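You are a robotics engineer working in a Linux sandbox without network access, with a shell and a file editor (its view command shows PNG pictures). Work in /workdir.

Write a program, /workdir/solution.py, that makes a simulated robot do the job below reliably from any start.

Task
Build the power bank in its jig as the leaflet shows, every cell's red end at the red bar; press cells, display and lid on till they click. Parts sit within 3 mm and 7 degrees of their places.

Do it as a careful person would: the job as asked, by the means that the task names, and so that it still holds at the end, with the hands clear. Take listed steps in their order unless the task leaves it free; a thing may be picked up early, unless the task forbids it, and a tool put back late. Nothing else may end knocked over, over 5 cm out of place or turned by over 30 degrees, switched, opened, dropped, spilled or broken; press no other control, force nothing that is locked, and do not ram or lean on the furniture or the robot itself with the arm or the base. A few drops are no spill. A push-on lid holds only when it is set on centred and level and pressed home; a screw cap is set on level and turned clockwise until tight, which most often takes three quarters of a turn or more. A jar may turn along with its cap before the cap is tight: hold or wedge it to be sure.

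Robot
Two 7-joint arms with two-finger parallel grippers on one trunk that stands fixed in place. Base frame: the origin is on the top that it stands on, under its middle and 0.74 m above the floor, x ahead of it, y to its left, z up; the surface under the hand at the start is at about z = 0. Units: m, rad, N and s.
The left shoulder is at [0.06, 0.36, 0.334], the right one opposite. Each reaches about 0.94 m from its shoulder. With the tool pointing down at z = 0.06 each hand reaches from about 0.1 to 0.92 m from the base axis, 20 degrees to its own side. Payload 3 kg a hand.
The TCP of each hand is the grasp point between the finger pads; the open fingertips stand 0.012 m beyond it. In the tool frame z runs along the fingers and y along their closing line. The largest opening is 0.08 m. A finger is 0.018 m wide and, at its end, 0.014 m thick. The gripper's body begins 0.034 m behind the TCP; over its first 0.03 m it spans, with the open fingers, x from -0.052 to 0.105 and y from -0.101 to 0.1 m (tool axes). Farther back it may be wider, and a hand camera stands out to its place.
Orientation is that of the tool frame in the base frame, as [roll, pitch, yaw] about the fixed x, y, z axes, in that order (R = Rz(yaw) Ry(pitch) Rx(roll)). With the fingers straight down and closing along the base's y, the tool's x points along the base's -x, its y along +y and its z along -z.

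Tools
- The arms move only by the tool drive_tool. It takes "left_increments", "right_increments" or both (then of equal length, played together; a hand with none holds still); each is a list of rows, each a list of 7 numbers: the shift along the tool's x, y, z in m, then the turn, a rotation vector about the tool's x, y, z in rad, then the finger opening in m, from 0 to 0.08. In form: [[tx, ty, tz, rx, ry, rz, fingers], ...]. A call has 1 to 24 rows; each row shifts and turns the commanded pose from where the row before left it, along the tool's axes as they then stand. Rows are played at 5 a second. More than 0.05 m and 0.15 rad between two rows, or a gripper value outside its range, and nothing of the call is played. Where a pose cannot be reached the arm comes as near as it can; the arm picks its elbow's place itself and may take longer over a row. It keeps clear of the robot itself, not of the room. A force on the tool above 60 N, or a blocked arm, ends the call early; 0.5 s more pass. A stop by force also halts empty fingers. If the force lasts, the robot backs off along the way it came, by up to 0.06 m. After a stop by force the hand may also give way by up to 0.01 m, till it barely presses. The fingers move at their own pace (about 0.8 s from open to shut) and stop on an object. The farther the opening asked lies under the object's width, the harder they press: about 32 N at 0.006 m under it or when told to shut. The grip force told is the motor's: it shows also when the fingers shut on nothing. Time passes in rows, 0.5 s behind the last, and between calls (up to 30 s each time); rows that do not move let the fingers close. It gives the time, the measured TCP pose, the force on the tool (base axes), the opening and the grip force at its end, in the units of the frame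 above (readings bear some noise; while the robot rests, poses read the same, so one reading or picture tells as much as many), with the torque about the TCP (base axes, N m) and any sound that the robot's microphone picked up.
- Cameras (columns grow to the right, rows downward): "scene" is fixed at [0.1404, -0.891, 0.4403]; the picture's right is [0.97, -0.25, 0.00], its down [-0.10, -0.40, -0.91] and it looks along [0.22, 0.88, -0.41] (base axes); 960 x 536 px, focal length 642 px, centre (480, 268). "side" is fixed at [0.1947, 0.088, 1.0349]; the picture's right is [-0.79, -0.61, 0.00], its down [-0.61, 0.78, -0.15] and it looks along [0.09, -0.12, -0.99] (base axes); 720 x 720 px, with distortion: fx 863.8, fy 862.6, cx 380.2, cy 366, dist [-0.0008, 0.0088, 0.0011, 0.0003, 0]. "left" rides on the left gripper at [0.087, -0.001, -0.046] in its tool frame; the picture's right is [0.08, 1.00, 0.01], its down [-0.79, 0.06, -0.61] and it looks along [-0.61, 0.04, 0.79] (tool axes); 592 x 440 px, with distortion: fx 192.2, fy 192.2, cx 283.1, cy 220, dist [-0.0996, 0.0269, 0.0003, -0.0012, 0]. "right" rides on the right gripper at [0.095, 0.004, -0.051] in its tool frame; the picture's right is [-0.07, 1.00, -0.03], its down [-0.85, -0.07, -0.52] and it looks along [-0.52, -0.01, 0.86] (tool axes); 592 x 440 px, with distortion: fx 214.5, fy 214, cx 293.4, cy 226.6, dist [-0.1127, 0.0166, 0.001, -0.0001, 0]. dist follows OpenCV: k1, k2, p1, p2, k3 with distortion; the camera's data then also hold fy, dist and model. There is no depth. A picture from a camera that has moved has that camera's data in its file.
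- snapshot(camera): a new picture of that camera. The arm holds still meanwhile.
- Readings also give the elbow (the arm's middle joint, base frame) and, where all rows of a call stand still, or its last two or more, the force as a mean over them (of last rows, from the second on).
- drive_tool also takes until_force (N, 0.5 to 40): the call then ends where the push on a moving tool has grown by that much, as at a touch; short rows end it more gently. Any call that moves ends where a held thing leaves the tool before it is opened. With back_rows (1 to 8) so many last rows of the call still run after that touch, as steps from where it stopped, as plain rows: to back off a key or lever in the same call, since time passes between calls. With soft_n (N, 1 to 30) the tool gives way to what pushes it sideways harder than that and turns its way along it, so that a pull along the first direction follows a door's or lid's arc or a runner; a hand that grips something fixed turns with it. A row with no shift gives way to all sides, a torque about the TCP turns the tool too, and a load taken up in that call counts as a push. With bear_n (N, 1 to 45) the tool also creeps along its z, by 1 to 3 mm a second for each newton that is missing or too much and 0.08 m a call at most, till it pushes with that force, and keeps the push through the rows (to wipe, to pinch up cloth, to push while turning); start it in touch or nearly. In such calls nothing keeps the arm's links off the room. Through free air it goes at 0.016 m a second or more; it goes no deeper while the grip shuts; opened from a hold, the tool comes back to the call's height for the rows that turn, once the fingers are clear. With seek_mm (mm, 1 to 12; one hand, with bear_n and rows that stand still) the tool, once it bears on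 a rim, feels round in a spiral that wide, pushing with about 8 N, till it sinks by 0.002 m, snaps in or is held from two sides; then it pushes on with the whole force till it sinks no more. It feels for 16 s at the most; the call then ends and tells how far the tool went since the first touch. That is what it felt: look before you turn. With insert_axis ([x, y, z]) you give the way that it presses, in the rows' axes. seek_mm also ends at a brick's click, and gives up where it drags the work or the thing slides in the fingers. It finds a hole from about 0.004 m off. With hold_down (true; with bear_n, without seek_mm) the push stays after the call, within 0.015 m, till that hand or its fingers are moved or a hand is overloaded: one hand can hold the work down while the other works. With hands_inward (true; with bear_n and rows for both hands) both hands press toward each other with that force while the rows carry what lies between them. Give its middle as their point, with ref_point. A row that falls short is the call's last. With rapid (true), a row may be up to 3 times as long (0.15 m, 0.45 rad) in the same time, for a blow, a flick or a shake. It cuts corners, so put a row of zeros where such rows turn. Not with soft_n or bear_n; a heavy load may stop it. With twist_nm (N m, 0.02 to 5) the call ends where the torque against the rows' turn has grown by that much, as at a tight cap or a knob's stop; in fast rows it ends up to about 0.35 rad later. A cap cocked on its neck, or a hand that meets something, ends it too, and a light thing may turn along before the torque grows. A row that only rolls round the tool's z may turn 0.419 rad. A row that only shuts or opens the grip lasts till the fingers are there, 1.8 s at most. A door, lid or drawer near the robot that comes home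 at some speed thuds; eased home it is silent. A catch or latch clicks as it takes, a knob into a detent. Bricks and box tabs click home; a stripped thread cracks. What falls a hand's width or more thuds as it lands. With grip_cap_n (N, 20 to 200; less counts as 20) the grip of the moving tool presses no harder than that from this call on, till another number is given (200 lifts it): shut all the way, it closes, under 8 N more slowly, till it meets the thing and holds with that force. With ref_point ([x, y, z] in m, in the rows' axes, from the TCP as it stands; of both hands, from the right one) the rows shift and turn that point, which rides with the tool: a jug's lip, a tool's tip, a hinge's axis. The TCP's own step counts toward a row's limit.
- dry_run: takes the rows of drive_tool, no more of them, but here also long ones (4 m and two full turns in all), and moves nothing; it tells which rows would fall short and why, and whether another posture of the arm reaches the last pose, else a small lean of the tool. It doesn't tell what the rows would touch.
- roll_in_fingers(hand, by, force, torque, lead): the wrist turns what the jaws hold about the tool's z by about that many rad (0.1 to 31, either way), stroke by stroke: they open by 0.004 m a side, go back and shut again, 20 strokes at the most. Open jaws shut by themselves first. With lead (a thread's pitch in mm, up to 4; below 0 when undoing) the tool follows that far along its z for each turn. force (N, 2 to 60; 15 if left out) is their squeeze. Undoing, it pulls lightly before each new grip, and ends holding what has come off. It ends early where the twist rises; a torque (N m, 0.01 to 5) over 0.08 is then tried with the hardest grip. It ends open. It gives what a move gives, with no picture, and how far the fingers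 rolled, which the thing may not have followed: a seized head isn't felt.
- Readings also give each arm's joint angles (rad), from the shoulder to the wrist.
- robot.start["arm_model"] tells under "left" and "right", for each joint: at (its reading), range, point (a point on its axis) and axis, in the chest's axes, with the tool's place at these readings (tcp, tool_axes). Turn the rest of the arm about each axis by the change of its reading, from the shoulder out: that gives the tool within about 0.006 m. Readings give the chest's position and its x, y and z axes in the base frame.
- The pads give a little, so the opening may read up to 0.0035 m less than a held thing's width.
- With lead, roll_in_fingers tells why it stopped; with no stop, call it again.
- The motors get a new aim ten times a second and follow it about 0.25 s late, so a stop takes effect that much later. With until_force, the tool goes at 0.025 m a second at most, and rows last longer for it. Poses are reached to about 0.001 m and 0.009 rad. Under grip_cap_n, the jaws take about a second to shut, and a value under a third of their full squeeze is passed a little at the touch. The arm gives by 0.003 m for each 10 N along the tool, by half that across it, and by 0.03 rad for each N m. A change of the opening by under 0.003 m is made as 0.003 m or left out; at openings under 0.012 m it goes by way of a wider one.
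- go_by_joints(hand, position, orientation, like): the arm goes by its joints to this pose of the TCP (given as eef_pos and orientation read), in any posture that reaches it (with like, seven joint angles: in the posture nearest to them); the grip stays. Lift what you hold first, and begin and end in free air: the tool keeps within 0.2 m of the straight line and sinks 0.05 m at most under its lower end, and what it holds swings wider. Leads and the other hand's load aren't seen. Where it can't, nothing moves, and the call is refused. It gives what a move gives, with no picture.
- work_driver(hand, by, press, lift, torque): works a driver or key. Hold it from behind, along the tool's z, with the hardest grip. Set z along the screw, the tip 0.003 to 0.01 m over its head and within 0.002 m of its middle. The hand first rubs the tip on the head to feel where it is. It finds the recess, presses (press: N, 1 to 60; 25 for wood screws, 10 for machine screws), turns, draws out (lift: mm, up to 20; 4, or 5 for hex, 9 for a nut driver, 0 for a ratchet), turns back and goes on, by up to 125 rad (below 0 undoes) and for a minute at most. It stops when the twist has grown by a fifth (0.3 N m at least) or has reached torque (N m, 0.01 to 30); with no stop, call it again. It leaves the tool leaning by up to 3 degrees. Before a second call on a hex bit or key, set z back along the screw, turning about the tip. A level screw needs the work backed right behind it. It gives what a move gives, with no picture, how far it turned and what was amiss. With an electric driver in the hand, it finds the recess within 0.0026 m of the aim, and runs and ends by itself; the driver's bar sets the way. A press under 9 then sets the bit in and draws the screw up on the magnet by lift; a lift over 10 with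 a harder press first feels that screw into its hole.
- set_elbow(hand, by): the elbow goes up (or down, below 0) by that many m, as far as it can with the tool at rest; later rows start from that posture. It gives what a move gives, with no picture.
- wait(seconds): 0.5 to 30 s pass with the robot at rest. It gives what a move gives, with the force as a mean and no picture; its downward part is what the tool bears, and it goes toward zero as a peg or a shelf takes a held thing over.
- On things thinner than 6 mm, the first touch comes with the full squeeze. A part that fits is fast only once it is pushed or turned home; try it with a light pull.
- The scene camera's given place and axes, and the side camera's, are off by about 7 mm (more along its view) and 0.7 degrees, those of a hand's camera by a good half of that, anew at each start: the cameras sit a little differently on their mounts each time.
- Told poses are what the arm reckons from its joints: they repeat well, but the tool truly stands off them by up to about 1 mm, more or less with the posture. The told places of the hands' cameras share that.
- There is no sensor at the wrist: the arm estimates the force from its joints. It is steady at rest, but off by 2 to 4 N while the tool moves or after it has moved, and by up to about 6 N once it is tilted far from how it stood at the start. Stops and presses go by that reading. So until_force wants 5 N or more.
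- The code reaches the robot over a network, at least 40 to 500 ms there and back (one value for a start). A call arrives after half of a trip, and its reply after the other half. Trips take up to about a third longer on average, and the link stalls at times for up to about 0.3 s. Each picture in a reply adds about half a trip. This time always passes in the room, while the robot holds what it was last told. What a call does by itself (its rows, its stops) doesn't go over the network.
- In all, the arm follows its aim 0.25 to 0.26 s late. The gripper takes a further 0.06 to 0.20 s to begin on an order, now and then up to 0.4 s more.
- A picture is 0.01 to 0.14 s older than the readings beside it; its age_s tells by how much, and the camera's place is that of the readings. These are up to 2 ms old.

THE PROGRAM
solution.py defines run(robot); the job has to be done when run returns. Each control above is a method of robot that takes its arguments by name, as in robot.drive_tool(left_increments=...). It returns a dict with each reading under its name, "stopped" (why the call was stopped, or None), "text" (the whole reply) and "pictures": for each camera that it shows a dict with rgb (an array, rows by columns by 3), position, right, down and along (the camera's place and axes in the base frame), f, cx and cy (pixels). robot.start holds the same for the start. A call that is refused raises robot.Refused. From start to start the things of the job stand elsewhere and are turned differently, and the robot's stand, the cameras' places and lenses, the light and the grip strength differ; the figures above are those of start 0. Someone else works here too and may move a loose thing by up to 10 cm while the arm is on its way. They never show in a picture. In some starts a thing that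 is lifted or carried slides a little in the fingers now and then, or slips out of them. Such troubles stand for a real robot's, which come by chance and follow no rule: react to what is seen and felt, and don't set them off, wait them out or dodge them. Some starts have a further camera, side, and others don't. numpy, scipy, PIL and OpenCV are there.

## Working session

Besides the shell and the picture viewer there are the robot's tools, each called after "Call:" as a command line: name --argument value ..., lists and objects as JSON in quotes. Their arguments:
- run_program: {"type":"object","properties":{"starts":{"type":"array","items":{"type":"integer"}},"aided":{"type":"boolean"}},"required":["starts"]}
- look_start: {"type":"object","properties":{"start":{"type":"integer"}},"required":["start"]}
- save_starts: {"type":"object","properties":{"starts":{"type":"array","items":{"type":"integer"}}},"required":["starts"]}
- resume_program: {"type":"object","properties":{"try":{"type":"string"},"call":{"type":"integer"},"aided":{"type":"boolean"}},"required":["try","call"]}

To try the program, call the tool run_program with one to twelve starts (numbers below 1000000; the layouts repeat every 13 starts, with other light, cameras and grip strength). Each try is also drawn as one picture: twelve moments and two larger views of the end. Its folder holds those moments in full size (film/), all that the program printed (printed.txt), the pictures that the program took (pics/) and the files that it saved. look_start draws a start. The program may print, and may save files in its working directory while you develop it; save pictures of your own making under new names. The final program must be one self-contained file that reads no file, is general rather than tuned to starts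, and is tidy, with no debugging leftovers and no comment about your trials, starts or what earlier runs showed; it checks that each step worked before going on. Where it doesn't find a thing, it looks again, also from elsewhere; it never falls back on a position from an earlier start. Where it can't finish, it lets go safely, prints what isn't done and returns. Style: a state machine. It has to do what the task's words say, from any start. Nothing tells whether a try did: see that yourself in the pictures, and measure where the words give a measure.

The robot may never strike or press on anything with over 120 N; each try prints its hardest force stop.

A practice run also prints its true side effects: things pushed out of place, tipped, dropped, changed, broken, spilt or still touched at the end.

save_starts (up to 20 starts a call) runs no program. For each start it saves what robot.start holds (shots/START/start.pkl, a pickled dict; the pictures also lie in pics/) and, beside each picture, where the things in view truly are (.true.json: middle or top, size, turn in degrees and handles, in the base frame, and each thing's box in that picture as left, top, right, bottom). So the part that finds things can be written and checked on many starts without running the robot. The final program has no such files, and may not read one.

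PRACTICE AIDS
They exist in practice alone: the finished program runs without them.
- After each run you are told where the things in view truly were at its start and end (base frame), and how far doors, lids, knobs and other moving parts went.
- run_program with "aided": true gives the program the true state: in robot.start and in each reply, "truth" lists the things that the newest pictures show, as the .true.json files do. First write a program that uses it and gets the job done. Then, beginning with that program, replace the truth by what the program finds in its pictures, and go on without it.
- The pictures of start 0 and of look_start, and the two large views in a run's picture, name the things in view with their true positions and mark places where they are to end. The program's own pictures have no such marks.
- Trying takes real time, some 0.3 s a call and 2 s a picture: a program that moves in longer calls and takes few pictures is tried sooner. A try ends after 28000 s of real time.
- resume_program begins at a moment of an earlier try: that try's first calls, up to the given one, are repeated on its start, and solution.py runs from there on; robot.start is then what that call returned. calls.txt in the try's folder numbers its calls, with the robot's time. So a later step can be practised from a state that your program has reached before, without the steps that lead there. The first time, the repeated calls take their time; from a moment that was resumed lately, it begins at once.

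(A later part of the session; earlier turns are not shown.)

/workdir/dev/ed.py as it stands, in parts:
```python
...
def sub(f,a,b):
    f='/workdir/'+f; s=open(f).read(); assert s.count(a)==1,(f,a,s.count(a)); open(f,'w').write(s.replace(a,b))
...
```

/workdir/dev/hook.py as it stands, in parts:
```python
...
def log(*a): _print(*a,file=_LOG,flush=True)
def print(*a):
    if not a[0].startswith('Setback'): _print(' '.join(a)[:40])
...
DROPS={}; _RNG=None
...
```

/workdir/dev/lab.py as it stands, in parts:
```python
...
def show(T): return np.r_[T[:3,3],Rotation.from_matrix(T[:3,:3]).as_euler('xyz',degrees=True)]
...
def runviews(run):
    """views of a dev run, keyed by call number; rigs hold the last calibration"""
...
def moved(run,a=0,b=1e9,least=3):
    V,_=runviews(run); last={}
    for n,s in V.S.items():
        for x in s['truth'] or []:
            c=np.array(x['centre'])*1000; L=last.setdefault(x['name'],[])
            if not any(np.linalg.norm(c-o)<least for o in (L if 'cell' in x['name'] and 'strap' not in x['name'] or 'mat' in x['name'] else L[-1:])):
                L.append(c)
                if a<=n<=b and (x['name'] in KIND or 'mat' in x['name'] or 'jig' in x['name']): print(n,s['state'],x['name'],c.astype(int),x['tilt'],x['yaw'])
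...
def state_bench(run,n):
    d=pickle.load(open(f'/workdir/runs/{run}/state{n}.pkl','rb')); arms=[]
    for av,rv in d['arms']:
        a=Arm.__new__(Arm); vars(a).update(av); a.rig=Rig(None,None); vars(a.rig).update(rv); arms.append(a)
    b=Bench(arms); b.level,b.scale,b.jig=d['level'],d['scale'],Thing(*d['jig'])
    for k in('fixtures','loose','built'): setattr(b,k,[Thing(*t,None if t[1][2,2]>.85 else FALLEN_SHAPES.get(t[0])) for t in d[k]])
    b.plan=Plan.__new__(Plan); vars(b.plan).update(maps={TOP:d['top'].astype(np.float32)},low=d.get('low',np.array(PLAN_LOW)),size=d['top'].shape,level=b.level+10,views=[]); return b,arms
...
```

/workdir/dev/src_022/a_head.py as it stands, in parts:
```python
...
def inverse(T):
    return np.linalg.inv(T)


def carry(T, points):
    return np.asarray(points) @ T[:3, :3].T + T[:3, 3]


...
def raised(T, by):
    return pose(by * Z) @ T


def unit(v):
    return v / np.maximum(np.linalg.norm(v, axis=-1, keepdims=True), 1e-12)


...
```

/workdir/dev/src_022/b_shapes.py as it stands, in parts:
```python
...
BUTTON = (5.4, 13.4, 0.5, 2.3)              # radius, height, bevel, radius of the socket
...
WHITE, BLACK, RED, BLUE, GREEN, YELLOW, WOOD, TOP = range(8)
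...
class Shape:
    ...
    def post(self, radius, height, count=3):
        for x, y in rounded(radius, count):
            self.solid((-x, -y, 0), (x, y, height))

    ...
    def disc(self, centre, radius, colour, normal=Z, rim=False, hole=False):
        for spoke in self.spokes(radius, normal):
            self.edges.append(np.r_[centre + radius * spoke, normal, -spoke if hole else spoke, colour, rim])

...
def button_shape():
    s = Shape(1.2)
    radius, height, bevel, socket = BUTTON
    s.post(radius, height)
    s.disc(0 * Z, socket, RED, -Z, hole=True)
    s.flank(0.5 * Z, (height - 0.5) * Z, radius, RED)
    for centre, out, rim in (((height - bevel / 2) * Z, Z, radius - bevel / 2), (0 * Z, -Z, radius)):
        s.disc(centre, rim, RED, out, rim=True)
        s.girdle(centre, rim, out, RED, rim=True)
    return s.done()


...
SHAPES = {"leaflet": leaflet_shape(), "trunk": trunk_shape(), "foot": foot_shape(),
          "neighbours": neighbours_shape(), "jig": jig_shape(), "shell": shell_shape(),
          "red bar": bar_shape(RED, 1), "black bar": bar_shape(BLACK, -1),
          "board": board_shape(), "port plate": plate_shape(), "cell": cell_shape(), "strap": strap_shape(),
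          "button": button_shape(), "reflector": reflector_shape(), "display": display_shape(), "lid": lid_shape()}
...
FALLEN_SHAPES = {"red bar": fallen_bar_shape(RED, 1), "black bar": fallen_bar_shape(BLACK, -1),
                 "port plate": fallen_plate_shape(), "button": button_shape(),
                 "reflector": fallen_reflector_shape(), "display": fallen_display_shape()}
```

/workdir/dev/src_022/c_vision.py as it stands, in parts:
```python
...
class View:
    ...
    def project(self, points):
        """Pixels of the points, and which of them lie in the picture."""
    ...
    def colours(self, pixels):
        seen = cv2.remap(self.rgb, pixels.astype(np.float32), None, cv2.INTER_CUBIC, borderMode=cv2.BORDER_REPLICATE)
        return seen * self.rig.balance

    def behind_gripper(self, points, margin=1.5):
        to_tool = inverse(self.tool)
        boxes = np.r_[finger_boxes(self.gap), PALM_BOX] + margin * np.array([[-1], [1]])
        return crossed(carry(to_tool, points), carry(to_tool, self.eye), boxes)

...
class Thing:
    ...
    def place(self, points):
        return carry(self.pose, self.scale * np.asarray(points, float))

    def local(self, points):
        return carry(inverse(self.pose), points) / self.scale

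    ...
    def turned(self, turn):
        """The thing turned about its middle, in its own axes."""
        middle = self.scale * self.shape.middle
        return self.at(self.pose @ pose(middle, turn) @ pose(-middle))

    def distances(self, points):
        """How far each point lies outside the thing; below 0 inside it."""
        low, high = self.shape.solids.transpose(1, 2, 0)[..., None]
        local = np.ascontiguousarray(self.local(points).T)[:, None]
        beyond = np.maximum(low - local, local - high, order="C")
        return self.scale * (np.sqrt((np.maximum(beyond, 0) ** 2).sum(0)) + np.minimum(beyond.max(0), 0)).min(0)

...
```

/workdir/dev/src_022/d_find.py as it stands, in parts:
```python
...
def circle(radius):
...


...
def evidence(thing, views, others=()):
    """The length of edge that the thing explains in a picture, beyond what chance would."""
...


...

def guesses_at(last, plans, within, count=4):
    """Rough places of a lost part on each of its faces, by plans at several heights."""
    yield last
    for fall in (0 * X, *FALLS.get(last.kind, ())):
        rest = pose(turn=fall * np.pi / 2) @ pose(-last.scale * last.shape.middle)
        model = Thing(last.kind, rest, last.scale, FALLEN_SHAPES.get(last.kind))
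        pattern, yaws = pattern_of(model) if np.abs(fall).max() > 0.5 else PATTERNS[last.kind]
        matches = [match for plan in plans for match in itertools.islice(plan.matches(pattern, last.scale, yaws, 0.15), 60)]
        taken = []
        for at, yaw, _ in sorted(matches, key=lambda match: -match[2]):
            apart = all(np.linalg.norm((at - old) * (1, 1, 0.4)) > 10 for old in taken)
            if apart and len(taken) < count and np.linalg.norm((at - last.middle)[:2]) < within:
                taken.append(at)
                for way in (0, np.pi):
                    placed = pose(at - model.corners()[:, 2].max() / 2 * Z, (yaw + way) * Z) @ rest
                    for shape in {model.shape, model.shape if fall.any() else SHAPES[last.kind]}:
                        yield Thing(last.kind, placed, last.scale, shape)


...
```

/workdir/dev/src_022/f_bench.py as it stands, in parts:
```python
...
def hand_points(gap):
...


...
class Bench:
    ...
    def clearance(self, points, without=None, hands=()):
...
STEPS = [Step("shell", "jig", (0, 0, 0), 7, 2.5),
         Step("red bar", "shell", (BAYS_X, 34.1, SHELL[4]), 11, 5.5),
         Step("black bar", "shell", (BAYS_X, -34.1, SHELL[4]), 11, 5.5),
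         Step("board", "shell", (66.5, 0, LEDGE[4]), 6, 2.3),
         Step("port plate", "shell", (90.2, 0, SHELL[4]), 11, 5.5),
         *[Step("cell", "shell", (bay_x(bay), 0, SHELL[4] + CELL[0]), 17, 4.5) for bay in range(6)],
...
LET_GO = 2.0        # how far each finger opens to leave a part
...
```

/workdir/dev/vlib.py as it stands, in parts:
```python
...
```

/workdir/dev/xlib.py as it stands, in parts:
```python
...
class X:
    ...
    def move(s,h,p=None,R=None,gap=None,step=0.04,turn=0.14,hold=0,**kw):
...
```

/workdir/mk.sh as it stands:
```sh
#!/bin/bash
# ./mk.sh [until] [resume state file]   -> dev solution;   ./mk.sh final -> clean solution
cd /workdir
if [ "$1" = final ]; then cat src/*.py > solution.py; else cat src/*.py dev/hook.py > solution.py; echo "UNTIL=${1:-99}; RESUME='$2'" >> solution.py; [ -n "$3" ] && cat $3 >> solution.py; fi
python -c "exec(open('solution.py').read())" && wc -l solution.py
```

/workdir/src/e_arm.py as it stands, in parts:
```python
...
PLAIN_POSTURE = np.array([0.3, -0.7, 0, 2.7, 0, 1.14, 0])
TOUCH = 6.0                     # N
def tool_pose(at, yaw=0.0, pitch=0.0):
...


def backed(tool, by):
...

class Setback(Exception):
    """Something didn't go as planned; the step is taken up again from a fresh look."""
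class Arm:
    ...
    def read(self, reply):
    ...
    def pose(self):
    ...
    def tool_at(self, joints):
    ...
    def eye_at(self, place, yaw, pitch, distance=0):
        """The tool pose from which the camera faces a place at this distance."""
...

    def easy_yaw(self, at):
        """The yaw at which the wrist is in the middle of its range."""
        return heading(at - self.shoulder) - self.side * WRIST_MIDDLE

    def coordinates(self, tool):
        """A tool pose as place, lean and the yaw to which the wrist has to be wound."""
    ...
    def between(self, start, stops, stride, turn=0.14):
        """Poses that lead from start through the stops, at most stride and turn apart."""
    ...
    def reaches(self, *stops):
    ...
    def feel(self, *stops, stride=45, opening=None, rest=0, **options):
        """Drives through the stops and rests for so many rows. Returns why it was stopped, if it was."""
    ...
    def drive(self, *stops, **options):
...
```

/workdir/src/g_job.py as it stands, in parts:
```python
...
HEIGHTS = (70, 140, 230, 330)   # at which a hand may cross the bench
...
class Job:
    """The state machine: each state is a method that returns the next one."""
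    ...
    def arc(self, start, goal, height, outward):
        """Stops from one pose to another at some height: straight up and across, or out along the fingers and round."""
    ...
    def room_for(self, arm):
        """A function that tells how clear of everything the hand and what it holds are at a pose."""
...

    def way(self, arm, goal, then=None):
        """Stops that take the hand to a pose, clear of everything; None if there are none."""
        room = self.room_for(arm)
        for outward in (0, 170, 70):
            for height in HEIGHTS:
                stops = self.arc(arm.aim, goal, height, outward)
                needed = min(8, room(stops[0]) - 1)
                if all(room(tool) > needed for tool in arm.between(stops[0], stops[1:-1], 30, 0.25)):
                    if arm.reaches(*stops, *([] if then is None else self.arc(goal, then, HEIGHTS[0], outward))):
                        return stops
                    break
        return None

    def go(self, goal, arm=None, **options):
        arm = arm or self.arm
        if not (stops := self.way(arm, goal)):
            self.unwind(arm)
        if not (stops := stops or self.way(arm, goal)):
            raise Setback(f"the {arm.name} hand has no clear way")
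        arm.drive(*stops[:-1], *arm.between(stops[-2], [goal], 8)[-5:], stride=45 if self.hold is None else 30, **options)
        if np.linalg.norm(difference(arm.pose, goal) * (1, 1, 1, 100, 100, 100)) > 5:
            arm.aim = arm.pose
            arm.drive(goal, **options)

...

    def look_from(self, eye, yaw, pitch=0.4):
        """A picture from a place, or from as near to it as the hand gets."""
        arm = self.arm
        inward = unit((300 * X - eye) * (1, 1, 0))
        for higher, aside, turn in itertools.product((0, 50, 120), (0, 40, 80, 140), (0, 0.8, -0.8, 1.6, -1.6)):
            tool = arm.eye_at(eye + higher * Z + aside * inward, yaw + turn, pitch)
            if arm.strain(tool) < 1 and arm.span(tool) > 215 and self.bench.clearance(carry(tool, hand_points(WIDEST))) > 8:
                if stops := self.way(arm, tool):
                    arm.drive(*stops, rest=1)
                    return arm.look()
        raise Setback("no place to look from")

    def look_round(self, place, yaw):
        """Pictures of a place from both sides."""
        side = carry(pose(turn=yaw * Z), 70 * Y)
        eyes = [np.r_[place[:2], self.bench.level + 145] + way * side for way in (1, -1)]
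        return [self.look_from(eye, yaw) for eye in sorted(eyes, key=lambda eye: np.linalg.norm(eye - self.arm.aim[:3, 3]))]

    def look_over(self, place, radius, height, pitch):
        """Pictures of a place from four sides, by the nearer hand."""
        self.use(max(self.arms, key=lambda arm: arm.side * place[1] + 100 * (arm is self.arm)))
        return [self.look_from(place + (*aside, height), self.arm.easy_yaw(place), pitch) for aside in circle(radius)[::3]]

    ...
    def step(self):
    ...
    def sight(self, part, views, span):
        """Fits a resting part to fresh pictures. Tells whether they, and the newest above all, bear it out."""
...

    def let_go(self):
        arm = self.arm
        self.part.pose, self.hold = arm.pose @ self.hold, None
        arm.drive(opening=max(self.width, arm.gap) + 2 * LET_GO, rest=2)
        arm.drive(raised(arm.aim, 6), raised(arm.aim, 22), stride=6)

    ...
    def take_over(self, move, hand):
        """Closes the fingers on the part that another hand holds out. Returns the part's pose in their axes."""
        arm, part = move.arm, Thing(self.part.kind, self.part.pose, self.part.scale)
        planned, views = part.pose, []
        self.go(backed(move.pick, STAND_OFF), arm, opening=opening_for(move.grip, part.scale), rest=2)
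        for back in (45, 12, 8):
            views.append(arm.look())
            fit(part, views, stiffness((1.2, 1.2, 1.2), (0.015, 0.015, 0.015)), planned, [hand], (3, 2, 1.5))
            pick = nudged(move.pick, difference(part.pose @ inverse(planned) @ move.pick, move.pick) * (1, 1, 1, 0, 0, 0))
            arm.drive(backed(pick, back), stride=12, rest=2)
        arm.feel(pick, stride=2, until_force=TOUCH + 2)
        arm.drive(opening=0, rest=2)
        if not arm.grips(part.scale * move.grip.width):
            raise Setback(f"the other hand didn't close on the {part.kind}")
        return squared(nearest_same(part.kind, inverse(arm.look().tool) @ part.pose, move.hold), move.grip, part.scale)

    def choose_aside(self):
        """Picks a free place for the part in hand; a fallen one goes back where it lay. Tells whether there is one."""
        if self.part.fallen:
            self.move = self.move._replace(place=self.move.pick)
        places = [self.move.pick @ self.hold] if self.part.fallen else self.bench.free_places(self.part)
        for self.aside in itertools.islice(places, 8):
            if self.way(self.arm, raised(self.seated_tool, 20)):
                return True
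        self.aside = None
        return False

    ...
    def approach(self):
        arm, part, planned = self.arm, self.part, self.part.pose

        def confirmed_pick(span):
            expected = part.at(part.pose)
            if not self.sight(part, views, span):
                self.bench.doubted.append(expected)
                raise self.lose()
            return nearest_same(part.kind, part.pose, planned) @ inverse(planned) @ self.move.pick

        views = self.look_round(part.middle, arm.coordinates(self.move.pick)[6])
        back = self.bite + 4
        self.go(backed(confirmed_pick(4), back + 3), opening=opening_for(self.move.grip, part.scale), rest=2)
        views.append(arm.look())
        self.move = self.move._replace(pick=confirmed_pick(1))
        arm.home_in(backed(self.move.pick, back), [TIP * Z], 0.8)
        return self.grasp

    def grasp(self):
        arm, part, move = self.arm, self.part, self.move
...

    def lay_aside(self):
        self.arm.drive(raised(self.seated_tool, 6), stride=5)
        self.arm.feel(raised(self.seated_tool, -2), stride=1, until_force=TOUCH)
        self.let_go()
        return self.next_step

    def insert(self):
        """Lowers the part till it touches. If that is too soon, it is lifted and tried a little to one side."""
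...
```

```bash
cd /workdir/dev && cat p2.py; cat > t62.py <<'E'
exec(open('lab.py').read())
moved('022_start71',798,872)
r='022_start71';n=697;left=2
b,arms=state_bench(r,n); j=Job.__new__(Job); j.bench,j.arms,j.steps,j.aside,j.tried,j.hold,j.arm,j.effort,j.presses,j.lost=b,arms,STEPS[-left:],None,[],None,arms[0],0,0,None
j.use=lambda a:None
for a in arms: a.reaches=lambda *a:True; a.aim=tool_pose((370, 460 * a.side, 380), -a.side * np.pi / 2)
s=j.next_step
while s!=j.approach: s=s()
m=j.move; a=m.arm
print(show(j.aside),show(m.pick),show(m.place),a.coordinates(m.place))
j.hold=m.hold; a.opening=0
room=j.room_for(a)
for start in (raised(m.pick,16),a.tool_at(PLAIN_POSTURE)):
  goal=raised(j.seated_tool,20)
  for outward in (0,170,70):
    for h in HEIGHTS:
        stops=j.arc(start,goal,h,outward); print(outward,h,round(room(stops[0]),1),np.array([room(t) for t in a.between(stops[0],stops[1:-1],30,.25)]).round(0))
pts=carry(stops[-2],hand_points(0))
for t in b.fixtures+b.parts: print(t.kind,t.distances(pts).min().round(1),end='; ')
E
python t62.py; grep -n "def neighbours_shape" -A14 ../src/b_shapes.py
```

```text
PATIENCE=16
def SETUP(job):
    DROPS.update({k:int(_RNG.random()<p) for k,p in {'red bar':.45,'black bar':.5,'port plate':.6,'cell':.7,'strap':.4,'display':.9,'reflector':.9,'button':1,'board':.2,'lid':.2,'shell':.15}.items()})
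    give_up=Job.give_up
    def skip(j):
        log('  SKIP',j.step.kind); j.steps.pop(0); j.effort=j.presses=0; j.tried=[]; j.lost=None; return j.next_step
    def give_up2(j):
        r=give_up(j); return r if j.step.kind in('board','shell') else skip(j)
    Job.give_up=give_up2
798 search_widely power button [286   8 123] 25 -76.0
801 search_widely power button [ 268 -122  117] 20 -94.0
804 search_widely power button [ 370 -270  115] 18 -129.0
807 search_widely power button [ 370 -400  116] 18 -129.0
812 search_widely power button [ 372 -451  367] 51 -31.0
836 approach power button [ 465 -362   39] 32 -61.0
839 approach power button [ 333 -315   39] 32 -60.0
842 approach power button [ 329 -317    0] 90 -72.0
852 bring power bank lid [170  35  23] 0 71.0
859 search power bank lid [170  35   5] 0 71.0
[202.    36.    -9.99   0.     0.    75.71] [ 167.32 -426.08   11.05 -180.    -48.7  -169.5 ] [201.08  39.27  10.78 180.   -48.7  -74.29] [201.08  39.27  10.78  -0.82  -0.23   0.     1.85]
0 70 3.3 [-11. -21. -22. -15.  -4.   9.  10.  10.  10.  10.  -3. -10. -14. -15.  -9.  -4.]
0 140 3.3 [  3.   3.   3. -11. -21. -22. -15.  -4.   9.  10.  10.  10.  10.  10.   7.   5.   4.   5.   4.   4.  -3.  -4.]
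0 230 3.3 [ 3.  3.  3.  3.  3. 10.  4. -4. -2.  1.  5. 10. 10. 10. 10. 10. 10. 10. 10. 10. 10. 10. 10. 10.  4.  4. -3. -4.]
0 330 3.3 [ 3.  3.  3.  3.  4. 10. 10. 10. 10. 10. 10. 10. 10. 10. 10. 10. 10. 10. 10. 10. 10. 10. 10. 10. 10. 10. 10. 10. 10. 10.  4.  4. -3. -4.]
170 70 9.5 [ 10.  10.  10.  10.  10.  10.  10.  10.  10.  10.  10.  10.  10.  10.  10.  10.  10.  10.  10.  10.  10.  10.  10.  -0. -11. -23.]
170 140 9.5 [ 10.  10.  10.  10.  10.  10.  10.  10.  10.  10.  10.  10.  10.  10.  10.  10.  10.  10.  10.  10.  10.  10.  10.  10.  10.  -3. -15. -23.]
170 230 9.5 [ 10.  10.  10.  10.  10.  10.  10.  10.  10.  10.  10.  10.  10.  10.  10.  10.  10.  10.  10.  10.  10.  10.  10.  10.  10.  10.  10.  10.   2.  -9. -18. -23.]
170 330 9.5 [ 10.  10.  10.  10.  10.  10.  10.  10.  10.  10.  10.  10.  10.  10.  10.  10.  10.  10.  10.  10.  10.  10.  10.  10.  10.  10.  10.  10.  10.  10.  10.  10.  10.   4.  -5. -11. -19. -23.]
70 70 9.5 [ 10.  10.  10.  10.  10.  10.  10.  10.  10.  10.  10.  10.  10.  10.  10.  10.  10.  10.  10.   8.  -5. -16. -23.]
70 140 9.5 [ 10.  10.  10.  10.  10.  10.  10.  10.  10.  10.  10.  10.  10.  10.  10.  10.  10.  10.  10.  10.   8.  -0. -11. -19. -23.]
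70 230 9.5 [ 10.  10.  10.  10.  10.  10.  10.  10.  10.  10.  10.  10.  10.  10.  10.  10.  10.  10.  10.  10.  10.  10.  10.  10.   7. -11. -16. -19. -23.]
70 330 9.5 [ 10.  10.  10.  10.  10.  10.  10.  10.  10.  10.  10.  10.  10.  10.  10.  10.  10.  10.  10.  10.  10.  10.  10.  10.  10.  10.  10.  10.  10.  10.   8. -10. -19. -19. -23.]
0 70 9.5 [10. 10. 10. 10. 10. 10. 10. 10. 10. 10. 10. 10.  8.  1. -4.]
0 140 9.5 [10. 10. 10. 10. 10. 10. 10. 10. 10. 10. 10. 10. 10.  4.  4. -3. -4.]
0 230 9.5 [10. 10. 10. 10. 10. 10. 10. 10. 10. 10. 10. 10. 10. 10. 10.  4.  4. -3. -4.]
0 330 9.5 [10. 10. 10. 10. 10. 10. 10. 10. 10. 10. 10. 10. 10. 10. 10. 10. 10.  4.  4. -3. -4.]
170 70 9.5 [ 10.  10.  10.  10.  10.  10.  10.  10.  10.  10.  10.  10.  10.  10.  10.  10.  10.  10.  10.  10.  10.  -0. -11. -23.]
170 140 9.5 [ 10.  10.  10.  10.  10.  10.  10.  10.  10.  10.  10.  10.  10.  10.  10.  10.  10.  10.  10.  10.  10.  -3. -15. -23.]
170 230 9.5 [ 10.  10.  10.  10.  10.  10.  10.  10.  10.  10.  10.  10.  10.  10.  10.  10.  10.  10.  10.  10.   2.  -9. -18. -23.]
170 330 9.5 [ 10.  10.  10.  10.  10.  10.  10.  10.  10.  10.  10.  10.  10.  10.  10.  10.  10.  10.  10.  10.  10.   4.  -5. -11. -19. -23.]
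70 70 9.5 [ 10.  10.  10.  10.  10.  10.  10.  10.  10.  10.  10.  10.  10.  10.  10.  10.  10.  10.   8.  -5. -16. -23.]
70 140 9.5 [ 10.  10.  10.  10.  10.  10.  10.  10.  10.  10.  10.  10.  10.  10.  10.  10.  10.   8.  -0. -11. -19. -23.]
70 230 9.5 [ 10.  10.  10.  10.  10.  10.  10.  10.  10.  10.  10.  10.  10.  10.  10.  10.  10.  10.   7. -11. -16. -19. -23.]
70 330 9.5 [ 10.  10.  10.  10.  10.  10.  10.  10.  10.  10.  10.  10.  10.  10.  10.  10.  10.  10.  10.  10.   8. -10. -19. -19. -23.]
trunk 20.8; foot 319.1; foot -22.6; leaflet 257.9; neighbours 180.5; jig 66.2; shell 72.1; red bar 110.6; black bar 71.4; board 159.9; port plate 195.6; cell 74.5; cell 79.2; cell 87.8; cell 101.1; cell 117.3; cell 135.3; strap 96.6; display 169.5; reflector 198.4; lid 381.8; button 440.3; 169:def neighbours_shape():
170-    """The wall and the work places next door. The origin is where the row of leaflets meets the bench's right end."""
171-    s = Shape(0)
172-    s.solid((-1500, 180, 0), (900, 900, 1200))
173-    for x, y, height in ((0, -900, 100), (0, -160, 180), (0, -115, 300), (120, -900, 300)):
174-        s.solid((x, y, 0), (900, 400, height))
175-    s.solid((-1500, -340, 0), (-WORK_PLACE - 20, 0, 30))
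176-    s.solid((-1500, -25, 0), (-WORK_PLACE - 80, 400, 300))
177-    return s.done()
178-
179-
180-def jig_shape():
181-    """The origin is the middle of the plate's top."""
182-    s = Shape(4.0)
183-    x, y, height = JIG_PLATE
```

```bash
cd /workdir && cat dev/ed.py && cat > dev/e60.py <<'E'
exec(open('/workdir/dev/ed.py').read())
sub(G,'''    def way(self, arm, goal, then=None):
        """Stops that take the hand to a pose, clear of everything; None if there are none."""
        room = self.room_for(arm)
        for outward in (0, 170, 70):
            for height in HEIGHTS:
                stops = self.arc(arm.aim, goal, height, outward)
                needed = min(8, room(stops[0]) - 1)
                if all(room(tool) > needed for tool in arm.between(stops[0], stops[1:-1], 30, 0.25)):
                    if arm.reaches(*stops, *([] if then is None else self.arc(goal, then, HEIGHTS[0], outward))):
                        return stops
                    break
        return None
''','''    def clear_arcs(self, arm, start, goal):
        """The lowest arc of each kind that is clear of everything."""
        room = self.room_for(arm)
        for outward in (0, 170, 70):
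            for height in HEIGHTS:
                stops = self.arc(start, goal, height, outward)
                needed = min(8, room(stops[0]) - 1)
                if all(room(tool) > needed for tool in arm.between(stops[0], stops[1:-1], 30, 0.25)):
                    yield stops
                    break

    def way(self, arm, goal, then=None):
        """Stops that take the hand to a pose from which it can go on to another; None if there are none."""
        for stops in self.clear_arcs(arm, arm.aim, goal):
            if any(arm.reaches(*stops, *onward) for onward in ([()] if then is None else self.clear_arcs(arm, goal, then))):
                return stops
        return None
''')
sub(G,"(1, 1, 1, 100, 100, 100)) > 5:","(1, 1, 1, 100, 100, 100)) > 2.5:")
sub(G,'''    def look_from(self, eye, yaw, pitch=0.4):
        """A picture from a place, or from as near to it as the hand gets."""
        arm = self.arm
        inward = unit((300 * X - eye) * (1, 1, 0))
        for higher, aside, turn in itertools.product((0, 50, 120), (0, 40, 80, 140), (0, 0.8, -0.8, 1.6, -1.6)):
            tool = arm.eye_at(eye + higher * Z + aside * inward, yaw + turn, pitch)
''','''    def look_from(self, eye, yaw, pitch, target=None):
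        """A picture from a place, or from as near to it as the hand gets with the target in sight."""
        arm = self.arm
        inward = unit((300 * X - eye) * (1, 1, 0))
        tools = [arm.eye_at(eye + higher * Z + aside * inward, yaw + turn, pitch)
                 for higher, aside, turn in itertools.product((0, 50, 120), (0, 40, 80, 140), (0, 0.8, -0.8, 1.6, -1.6))]
        for tool in sorted(tools, key=lambda tool: target is not None and not arm.sees(tool, target)):
''')
sub(G,"return [self.look_from(eye, yaw) for eye in sorted(eyes, key=lambda eye: np.linalg.norm(eye - self.arm.aim[:3, 3]))]",
"eyes.sort(key=lambda eye: np.linalg.norm(eye - self.arm.aim[:3, 3]))\n        return [self.look_from(eye, yaw, 0.4, place) for eye in eyes]")
sub(G,"self.arm.easy_yaw(place), pitch) for aside","self.arm.easy_yaw(place), pitch, place) for aside")
sub(E,'''    def easy_yaw(self, at):''','''    def sees(self, tool, place):
        """Whether the camera has a place well inside its picture and above the fingers."""
        right, down, along = carry(inverse(tool @ self.rig.camera), place)
        return abs(right) < along and -0.8 * along < down < 0.25 * along

    def easy_yaw(self, at):''')
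sub(G,'''            arm.drive(backed(pick, back), stride=12, rest=2)
''','''            arm.drive(backed(pick, back), stride=12, rest=2)
            arm.aim = arm.pose
''')
sub(G,'''            if self.way(self.arm, raised(self.seated_tool, 20)):
''','''            room = self.bench.clearance(carry(self.seated_tool, hand_points(self.width + 2 * LET_GO)), self.part)
            if room > 0.5 and self.way(self.arm, raised(self.seated_tool, 20)):
''')
sub(G,'''    def let_go(self):
        arm = self.arm
        self.part.pose, self.hold = arm.pose @ self.hold, None
        arm.drive(opening=max(self.width, arm.gap) + 2 * LET_GO, rest=2)
''','''    def let_go(self, by=LET_GO):
        arm = self.arm
        self.part.pose, self.hold = arm.pose @ self.hold, None
        arm.drive(opening=max(self.width, arm.gap) + 2 * by, rest=2)
''')
sub(G,'''    def lay_aside(self):
        self.arm.drive(raised(self.seated_tool, 6), stride=5)
        self.arm.feel(raised(self.seated_tool, -2), stride=1, until_force=TOUCH)
        self.let_go()
''','''    def lay_aside(self):
        """Sets the part down. The fingers open wider round a tiny one, which may cling to a pad."""
        self.arm.drive(raised(self.seated_tool, 6), stride=5)
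        self.arm.feel(raised(self.seated_tool, -3), stride=1, until_force=TOUCH)
        self.let_go(LET_GO if self.part.radius > 20 or self.part.fallen else 4 * LET_GO)
''')
sub(G,'''        self.move = self.move._replace(pick=confirmed_pick(1))
''','''        self.move = self.move._replace(pick=confirmed_pick(1))
        if part.kind == "button" and evidence(over := part.turned(np.pi * X), views) > 1.03 * evidence(part, views):
            part.pose, part.shape = over.pose, (SHAPES if over.upright else FALLEN_SHAPES)[part.kind]
            raise Setback("the button's socket is at its other end")
''')
E
python dev/e60.py; cd dev; cat > t63.py <<'E'
exec(open('lab.py').read())
for r in sorted(glob.glob('/workdir/runs/02[02]_*')+glob.glob('/workdir/runs/019_*')):
    r=os.path.basename(r); V,_=runviews(r); ns=list(V.S)
    for i,n in enumerate(ns[2:-1],2):
        s=V.S[n]
        if s['kind']=='button' and all(V.S[m]['state']=='approach' for m in ns[i-2:i+1]) and V.S[ns[i+1]]['state']!='approach':
            views=[V[m] for m in ns[i-2:i+1]]; p=V[ns[i+1]].part; o=p.turned(np.pi*X)
            print(r,n,round(p.pose[2,2],1),[x['tilt'] for x in s['truth'] if x['name']=='power button'],np.array([evidence(p,views),evidence(o,views)]).round(1))
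E
python t63.py
```

```text
import re
def sub(f,a,b):
    f='/workdir/'+f; s=open(f).read(); assert s.count(a)==1,(f,a,s.count(a)); open(f,'w').write(s.replace(a,b))
def between(f,a,b,new):
    """replace from marker a up to (not including) marker b"""
    f='/workdir/'+f; s=open(f).read(); assert s.count(a)==1,(f,a,s.count(a)); i=s.index(a); j=s.index(b,i+1) if b else len(s); open(f,'w').write(s[:i]+new+s[j:])
A,B,C,D,E,F,G='src/a_head.py src/b_shapes.py src/c_vision.py src/d_find.py src/e_arm.py src/f_bench.py src/g_job.py'.split(); H='dev/hook.py'
019_start39 1026 1.0 [0] [30.9 20.6]
019_start39 1063 1.0 [0] [36.7 29. ]
019_start39 1094 1.0 [83] [3.  0.5]
019_start40 1754 1.0 [0] [26.  15.5]
019_start40 1805 1.0 [90] [ 5.1 -3.4]
019_start41 1106 1.0 [0] [27.2 14. ]
019_start41 1139 1.0 [0] [29.9 18.7]
019_start41 1180 1.0 [180] [30.7 25.8]
019_start41 1339 1.0 [180] [31.3 28.9]
019_start43 993 1.0 [0] [30.5 17. ]
019_start46 1134 1.0 [0] [33.5 23.1]
019_start46 1174 1.0 [90] [-0.  -5.8]
019_start47 776 1.0 [0] [23.9 20. ]
019_start48 2282 1.0 [0] [ 8.2 -2.3]
019_start50 1372 1.0 [0] [15.3  4.5]
019_start50 1398 1.0 [0] [30.3 14.4]
019_start51 931 1.0 [0] [33.1 21.5]
020_start56 1100 1.0 [0] [25.9 13.4]
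020_start56 1660 1.0 [0] [29.3 16.8]
020_start56 1707 -0.0 [90] [24.5 22.6]
020_start56 1875 1.0 [180] [30.7 15.2]
020_start56 2020 1.0 [180] [32.7 15.9]
020_start56 2173 1.0 [180] [28.8 16.3]
020_start58 2274 1.0 [0] [ 3.9 -2.5]
020_start59 921 1.0 [0] [22.8 10. ]
020_start59 973 0.0 [90] [29.3 28.9]
020_start61 1064 1.0 [0] [31.5 17.1]
020_start61 1105 0.9 [90] [ 4.7 -0.3]
022_start65 805 1.0 [0] [29.9 12.8]
022_start66 941 1.0 [0] [28.8 17.9]
022_start68 722 1.0 [0] [36.7 26.6]
022_start69 707 1.0 [0] [29.5 12. ]
022_start71 707 1.0 [0] [10.5  4.8]
022_start71 917 -0.0 [90] [34.  27.7]
022_start71 967 0.0 [90] [29.9 27.6]
022_start71 1080 0.0 [90] [29.9 27.6]
022_start71 1268 1.0 [180] [29.9 24.6]
022_start72 778 1.0 [0] [30.7 16.7]
022_start73 926 1.0 [0] [-3.2 -9.8]
022_start73 962 1.0 [0] [23.6 13.2]
022_start73 1008 1.0 [0] [21.7 12.1]
022_start74 891 1.0 [0] [23.6  8.4]
022_start75 869 1.0 [0] [22.9 14. ]
022_start76 817 1.0 [0] [20.5  6.4]
022_start77 837 1.0 [0] [30.3 14.4]
```

```bash
cd /workdir/dev; cat > t63.py <<'E'
exec(open('lab.py').read())
def ratios(button,views):
    out_=[]
    for view,(height,out) in itertools.product(views,((0,-1),(BUTTON[1],1))):
        points=button.place(np.c_[np.r_[circle(0.8),circle(3.8)],np.full(24,height)])
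        pixels,shows=view.project(points); facing=unit(button.local(view.eye))[2]*out
        if shows.all() and facing>.35 and not view.behind_gripper(points).any():
            m,r=np.median(view.colours(pixels[None])[0,:,0].reshape(2,12),axis=1); out_.append(f'{out:+d}:{m/r:.2f}')
    return out_
for r in sorted(glob.glob('/workdir/runs/02[02]_*')+glob.glob('/workdir/runs/019_*')):
    r=os.path.basename(r); V,_=runviews(r); ns=list(V.S)
    for i,n in enumerate(ns[2:-1],2):
        s=V.S[n]
        if s['kind']=='button' and all(V.S[m]['state']=='approach' for m in ns[i-2:i+1]) and V.S[ns[i+1]]['state']=='grasp':
            views=[V[m] for m in ns[i-2:i+1]]; p=V[ns[i+1]].part
            print(r[:3],r[-2:],n,round(p.pose[2,2],1),[x['tilt'] for x in s['truth'] if x['name']=='power button'],*ratios(p,views))
E
python t63.py
```

```text
019 39 1026 1.0 [0] +1:1.07 +1:1.08 +1:1.05
019 39 1063 1.0 [0] +1:1.09 +1:1.04 +1:1.08
019 40 1754 1.0 [0] +1:1.05 +1:1.03 +1:1.03
019 40 1805 1.0 [90] +1:1.18 +1:1.02 +1:1.07
019 41 1106 1.0 [0] +1:1.09 +1:1.09 +1:1.18
019 41 1139 1.0 [0] +1:1.11 +1:1.14 +1:1.09
019 41 1180 1.0 [180] +1:0.29 +1:0.48 +1:0.76
019 41 1339 1.0 [180] +1:0.36 +1:0.36 +1:0.68
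019 43 993 1.0 [0] +1:1.07 +1:1.04 +1:1.14
019 46 1134 1.0 [0] +1:1.09 +1:1.11 +1:1.12
019 47 776 1.0 [0] +1:1.05 +1:1.05 +1:1.05
019 48 2282 1.0 [0] +1:1.05 +1:1.15 +1:1.13
019 50 1398 1.0 [0] +1:1.04 +1:1.05 +1:1.07
019 51 931 1.0 [0] +1:1.15 +1:1.10 +1:1.07
020 56 1100 1.0 [0] +1:1.06 +1:1.05 +1:1.09
020 56 1660 1.0 [0] +1:1.05 +1:1.12 +1:1.06
020 56 1707 -0.0 [90] -1:0.95
020 56 1875 1.0 [180] +1:0.18 +1:0.27 +1:0.41
020 56 2020 1.0 [180] +1:0.18 +1:0.20 +1:0.25
020 56 2173 1.0 [180] +1:0.18 +1:0.31 +1:0.46
020 58 2274 1.0 [0] +1:1.19 +1:1.04
020 59 921 1.0 [0] +1:1.09 +1:1.17 +1:1.10
020 59 973 0.0 [90] -1:1.02
020 61 1064 1.0 [0] +1:1.11 +1:1.17 +1:1.15
022 65 805 1.0 [0] +1:1.10 +1:1.05 +1:1.11
022 66 941 1.0 [0] +1:1.07 +1:1.08 +1:1.05
022 68 722 1.0 [0] +1:1.08 +1:1.09 +1:1.13
022 69 707 1.0 [0] +1:1.06 +1:1.06 +1:1.05
022 71 707 1.0 [0] +1:1.08 +1:1.03
022 71 967 0.0 [90] -1:1.07
022 71 1080 0.0 [90] -1:1.01
022 71 1268 1.0 [180] +1:0.34 +1:0.27 +1:0.31
022 72 778 1.0 [0] +1:1.13 +1:1.13 +1:1.12
022 73 962 1.0 [0] +1:1.08 +1:1.17 +1:1.15
022 73 1008 1.0 [0] +1:1.08 +1:1.15 +1:1.08
022 74 891 1.0 [0] +1:1.11 +1:1.08 +1:1.07
022 75 869 1.0 [0] +1:1.02
022 76 817 1.0 [0] +1:1.06 +1:1.03 +1:1.15
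022 77 837 1.0 [0] +1:1.16 +1:1.05 +1:1.07
```

```bash
cd /workdir && cat > dev/e61.py <<'E'
exec(open('/workdir/dev/ed.py').read())
sub(B,'''    radius, height, bevel, socket = BUTTON
    s.post(radius, height)
    s.disc(0 * Z, socket, RED, -Z, hole=True)
''','''    radius, height, bevel, _ = BUTTON
    s.post(radius, height)
''')
sub(D,'''def guesses_at(last''','''def ends_mistaken(button, views):
    """Whether the button's dark socket shows where its top was thought to be, or its top where the socket was."""
    radius, height, _, socket = BUTTON
    votes = 0
    for view, out in itertools.product(views, (1, -1)):
        points = button.place(np.insert(np.r_[circle(socket / 3), circle((socket + radius) / 2)], 2, height * (out > 0), axis=1))
        pixels, shows = view.project(points)
        if shows.all() and unit(button.local(view.eye))[2] * out > 0.35 and not view.behind_gripper(points).any():
            middle, ring = np.median(view.colours(pixels[None])[..., 0].reshape(2, -1), axis=1)
            votes += out * np.sign(0.8 * ring - middle)
    return votes > 0


def guesses_at(last''')
sub(G,'''        if part.kind == "button" and evidence(over := part.turned(np.pi * X), views) > 1.03 * evidence(part, views):
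            part.pose, part.shape = over.pose, (SHAPES if over.upright else FALLEN_SHAPES)[part.kind]
''','''        if part.kind == "button" and ends_mistaken(part, views):
            part.pose = part.turned(np.pi * X).pose
            part.shape = (SHAPES if part.upright else FALLEN_SHAPES)[part.kind]
''')
E
python dev/e61.py
cd dev; python t62.py 2>&1 | sed -n '10,12p' | cut -c1-200; python t43.py
```

```text
859 search power bank lid [170  35   5] 0 71.0
[154.   -12.    -9.99   0.     0.    -4.5 ] [ 167.32 -426.08   12.73 -180.    -48.7  -169.5 ] [ 155.92   -9.2    12.47 -180.    -48.7  -124.5 ] [155.92  -9.2   12.47  -0.7    0.48   0.     0.97]
0 70 3.3 [-10. -21. -19. -12.  -2.  10.  10.  10.  10.   6.  -9. -18.  -9.   8.]
019_start48 display approach ('display', 'right', np.float64(10.0), 13.84, 3, array([ 183., -283.,   16.]), array([-0.48,  0.57,  0.7 ]), array([ 378., -396.])) 0s
019_start48 reflector approach ('reflector', 'right', np.float64(11.7), 14.8, 17, array([ 388., -336.,   15.]), array([ 0.  , -0.  ,  1.31]), array([ 378., -396.])) 11s
018_start26 shell approach ('lid', 'right', np.float64(0.3), 13.6, 6, array([282., -73.,  36.]), array([ 0.  , -0.  ,  0.24]), array([ 458., -412.])) 0s
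018_start27 port plate approach ('port plate', 'right', np.float64(8.2), 58.2, 4, array([ 249., -352.,   25.]), array([-0.02,  0.35,  3.2 ]), False) 0s
018_start28 display approach ('display', 'right', np.float64(7.6), 25.74, 2, array([ 550., -240.,   17.]), array([ 0.1 , -0.33,  0.3 ]), False) 0s
018_start28 lid approach ('lid', 'right', np.float64(1.0), 13.6, 6, array([ 317., -309.,   28.]), array([ 0.02, -0.01,  1.08]), array([ 458., -348.])) 0s
018_start29 display approach ('display', 'right', np.float64(6.0), 25.74, 2, array([ 409., -141.,   15.]), array([-0.02, -0.  ,  1.67]), False) 0s
018_start29 lid approach ('lid', 'right', np.float64(4.2), 13.6, 4, array([ 499., -228.,   38.]), array([-0.  ,  0.  ,  1.61]), False) 0s
018_start31 port plate search_widely None 0s
018_start32 display approach ('display', 'left', np.float64(9.8), 25.74, 2, array([130., -56.,  11.]), array([ 0.5 , -0.04, -1.66]), False) 0s
018_start32 button approach ('button', 'right', np.float64(30.3), 10.8, 31, array([ 167., -426.,   11.]), array([-0.12,  0.84,  0.15]), array([410.,   4.])) 7s
018_start34 red bar approach ('red bar', 'left', np.float64(11.9), 2.3, 6, array([524., 161.,  25.]), array([-0.04, -0.42, -1.66]), False) 1s
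018_start34 display approach ('display', 'left', np.float64(8.7), 25.74, 2, array([469.,  34.,  12.]), array([-0.01, -0.12, -1.63]), False) 0s
018_start35 display approach ('display', 'right', np.float64(10.0), 13.84, 3, array([ 183., -284.,   16.]), array([-0.49,  0.57,  0.7 ]), array([ 378., -396.])) 0s
018_start35 reflector approach ('reflector', 'right', np.float64(11.8), 14.8, 17, array([ 387., -336.,   15.]), array([-0.  , -0.  ,  1.31]), array([ 378., -396.])) 11s
018_start37 cell search_widely None 0s
```

```bash
cd /workdir && cat > dev/p3.py <<'E'
PATIENCE=16
def SETUP(job):
    DROPS.update({k:int(_RNG.random()<p) for k,p in {'red bar':.4,'black bar':.4,'port plate':.5,'cell':.3,'strap':.2,'display':.6,'reflector':.6,'button':.6}.items()})
    give_up=Job.give_up
    def skip(j):
        log('  SKIP',j.step.kind); j.steps.pop(0); j.effort=j.presses=0; j.tried=[]; j.lost=None; return j.next_step
    def give_up2(j):
        r=give_up(j); return r if j.step.kind in('board','shell') else skip(j)
    Job.give_up=give_up2
E
./mk.sh 99 '' dev/p3.py; cp -r src dev/src_023
```

```text
2449 solution.py
```

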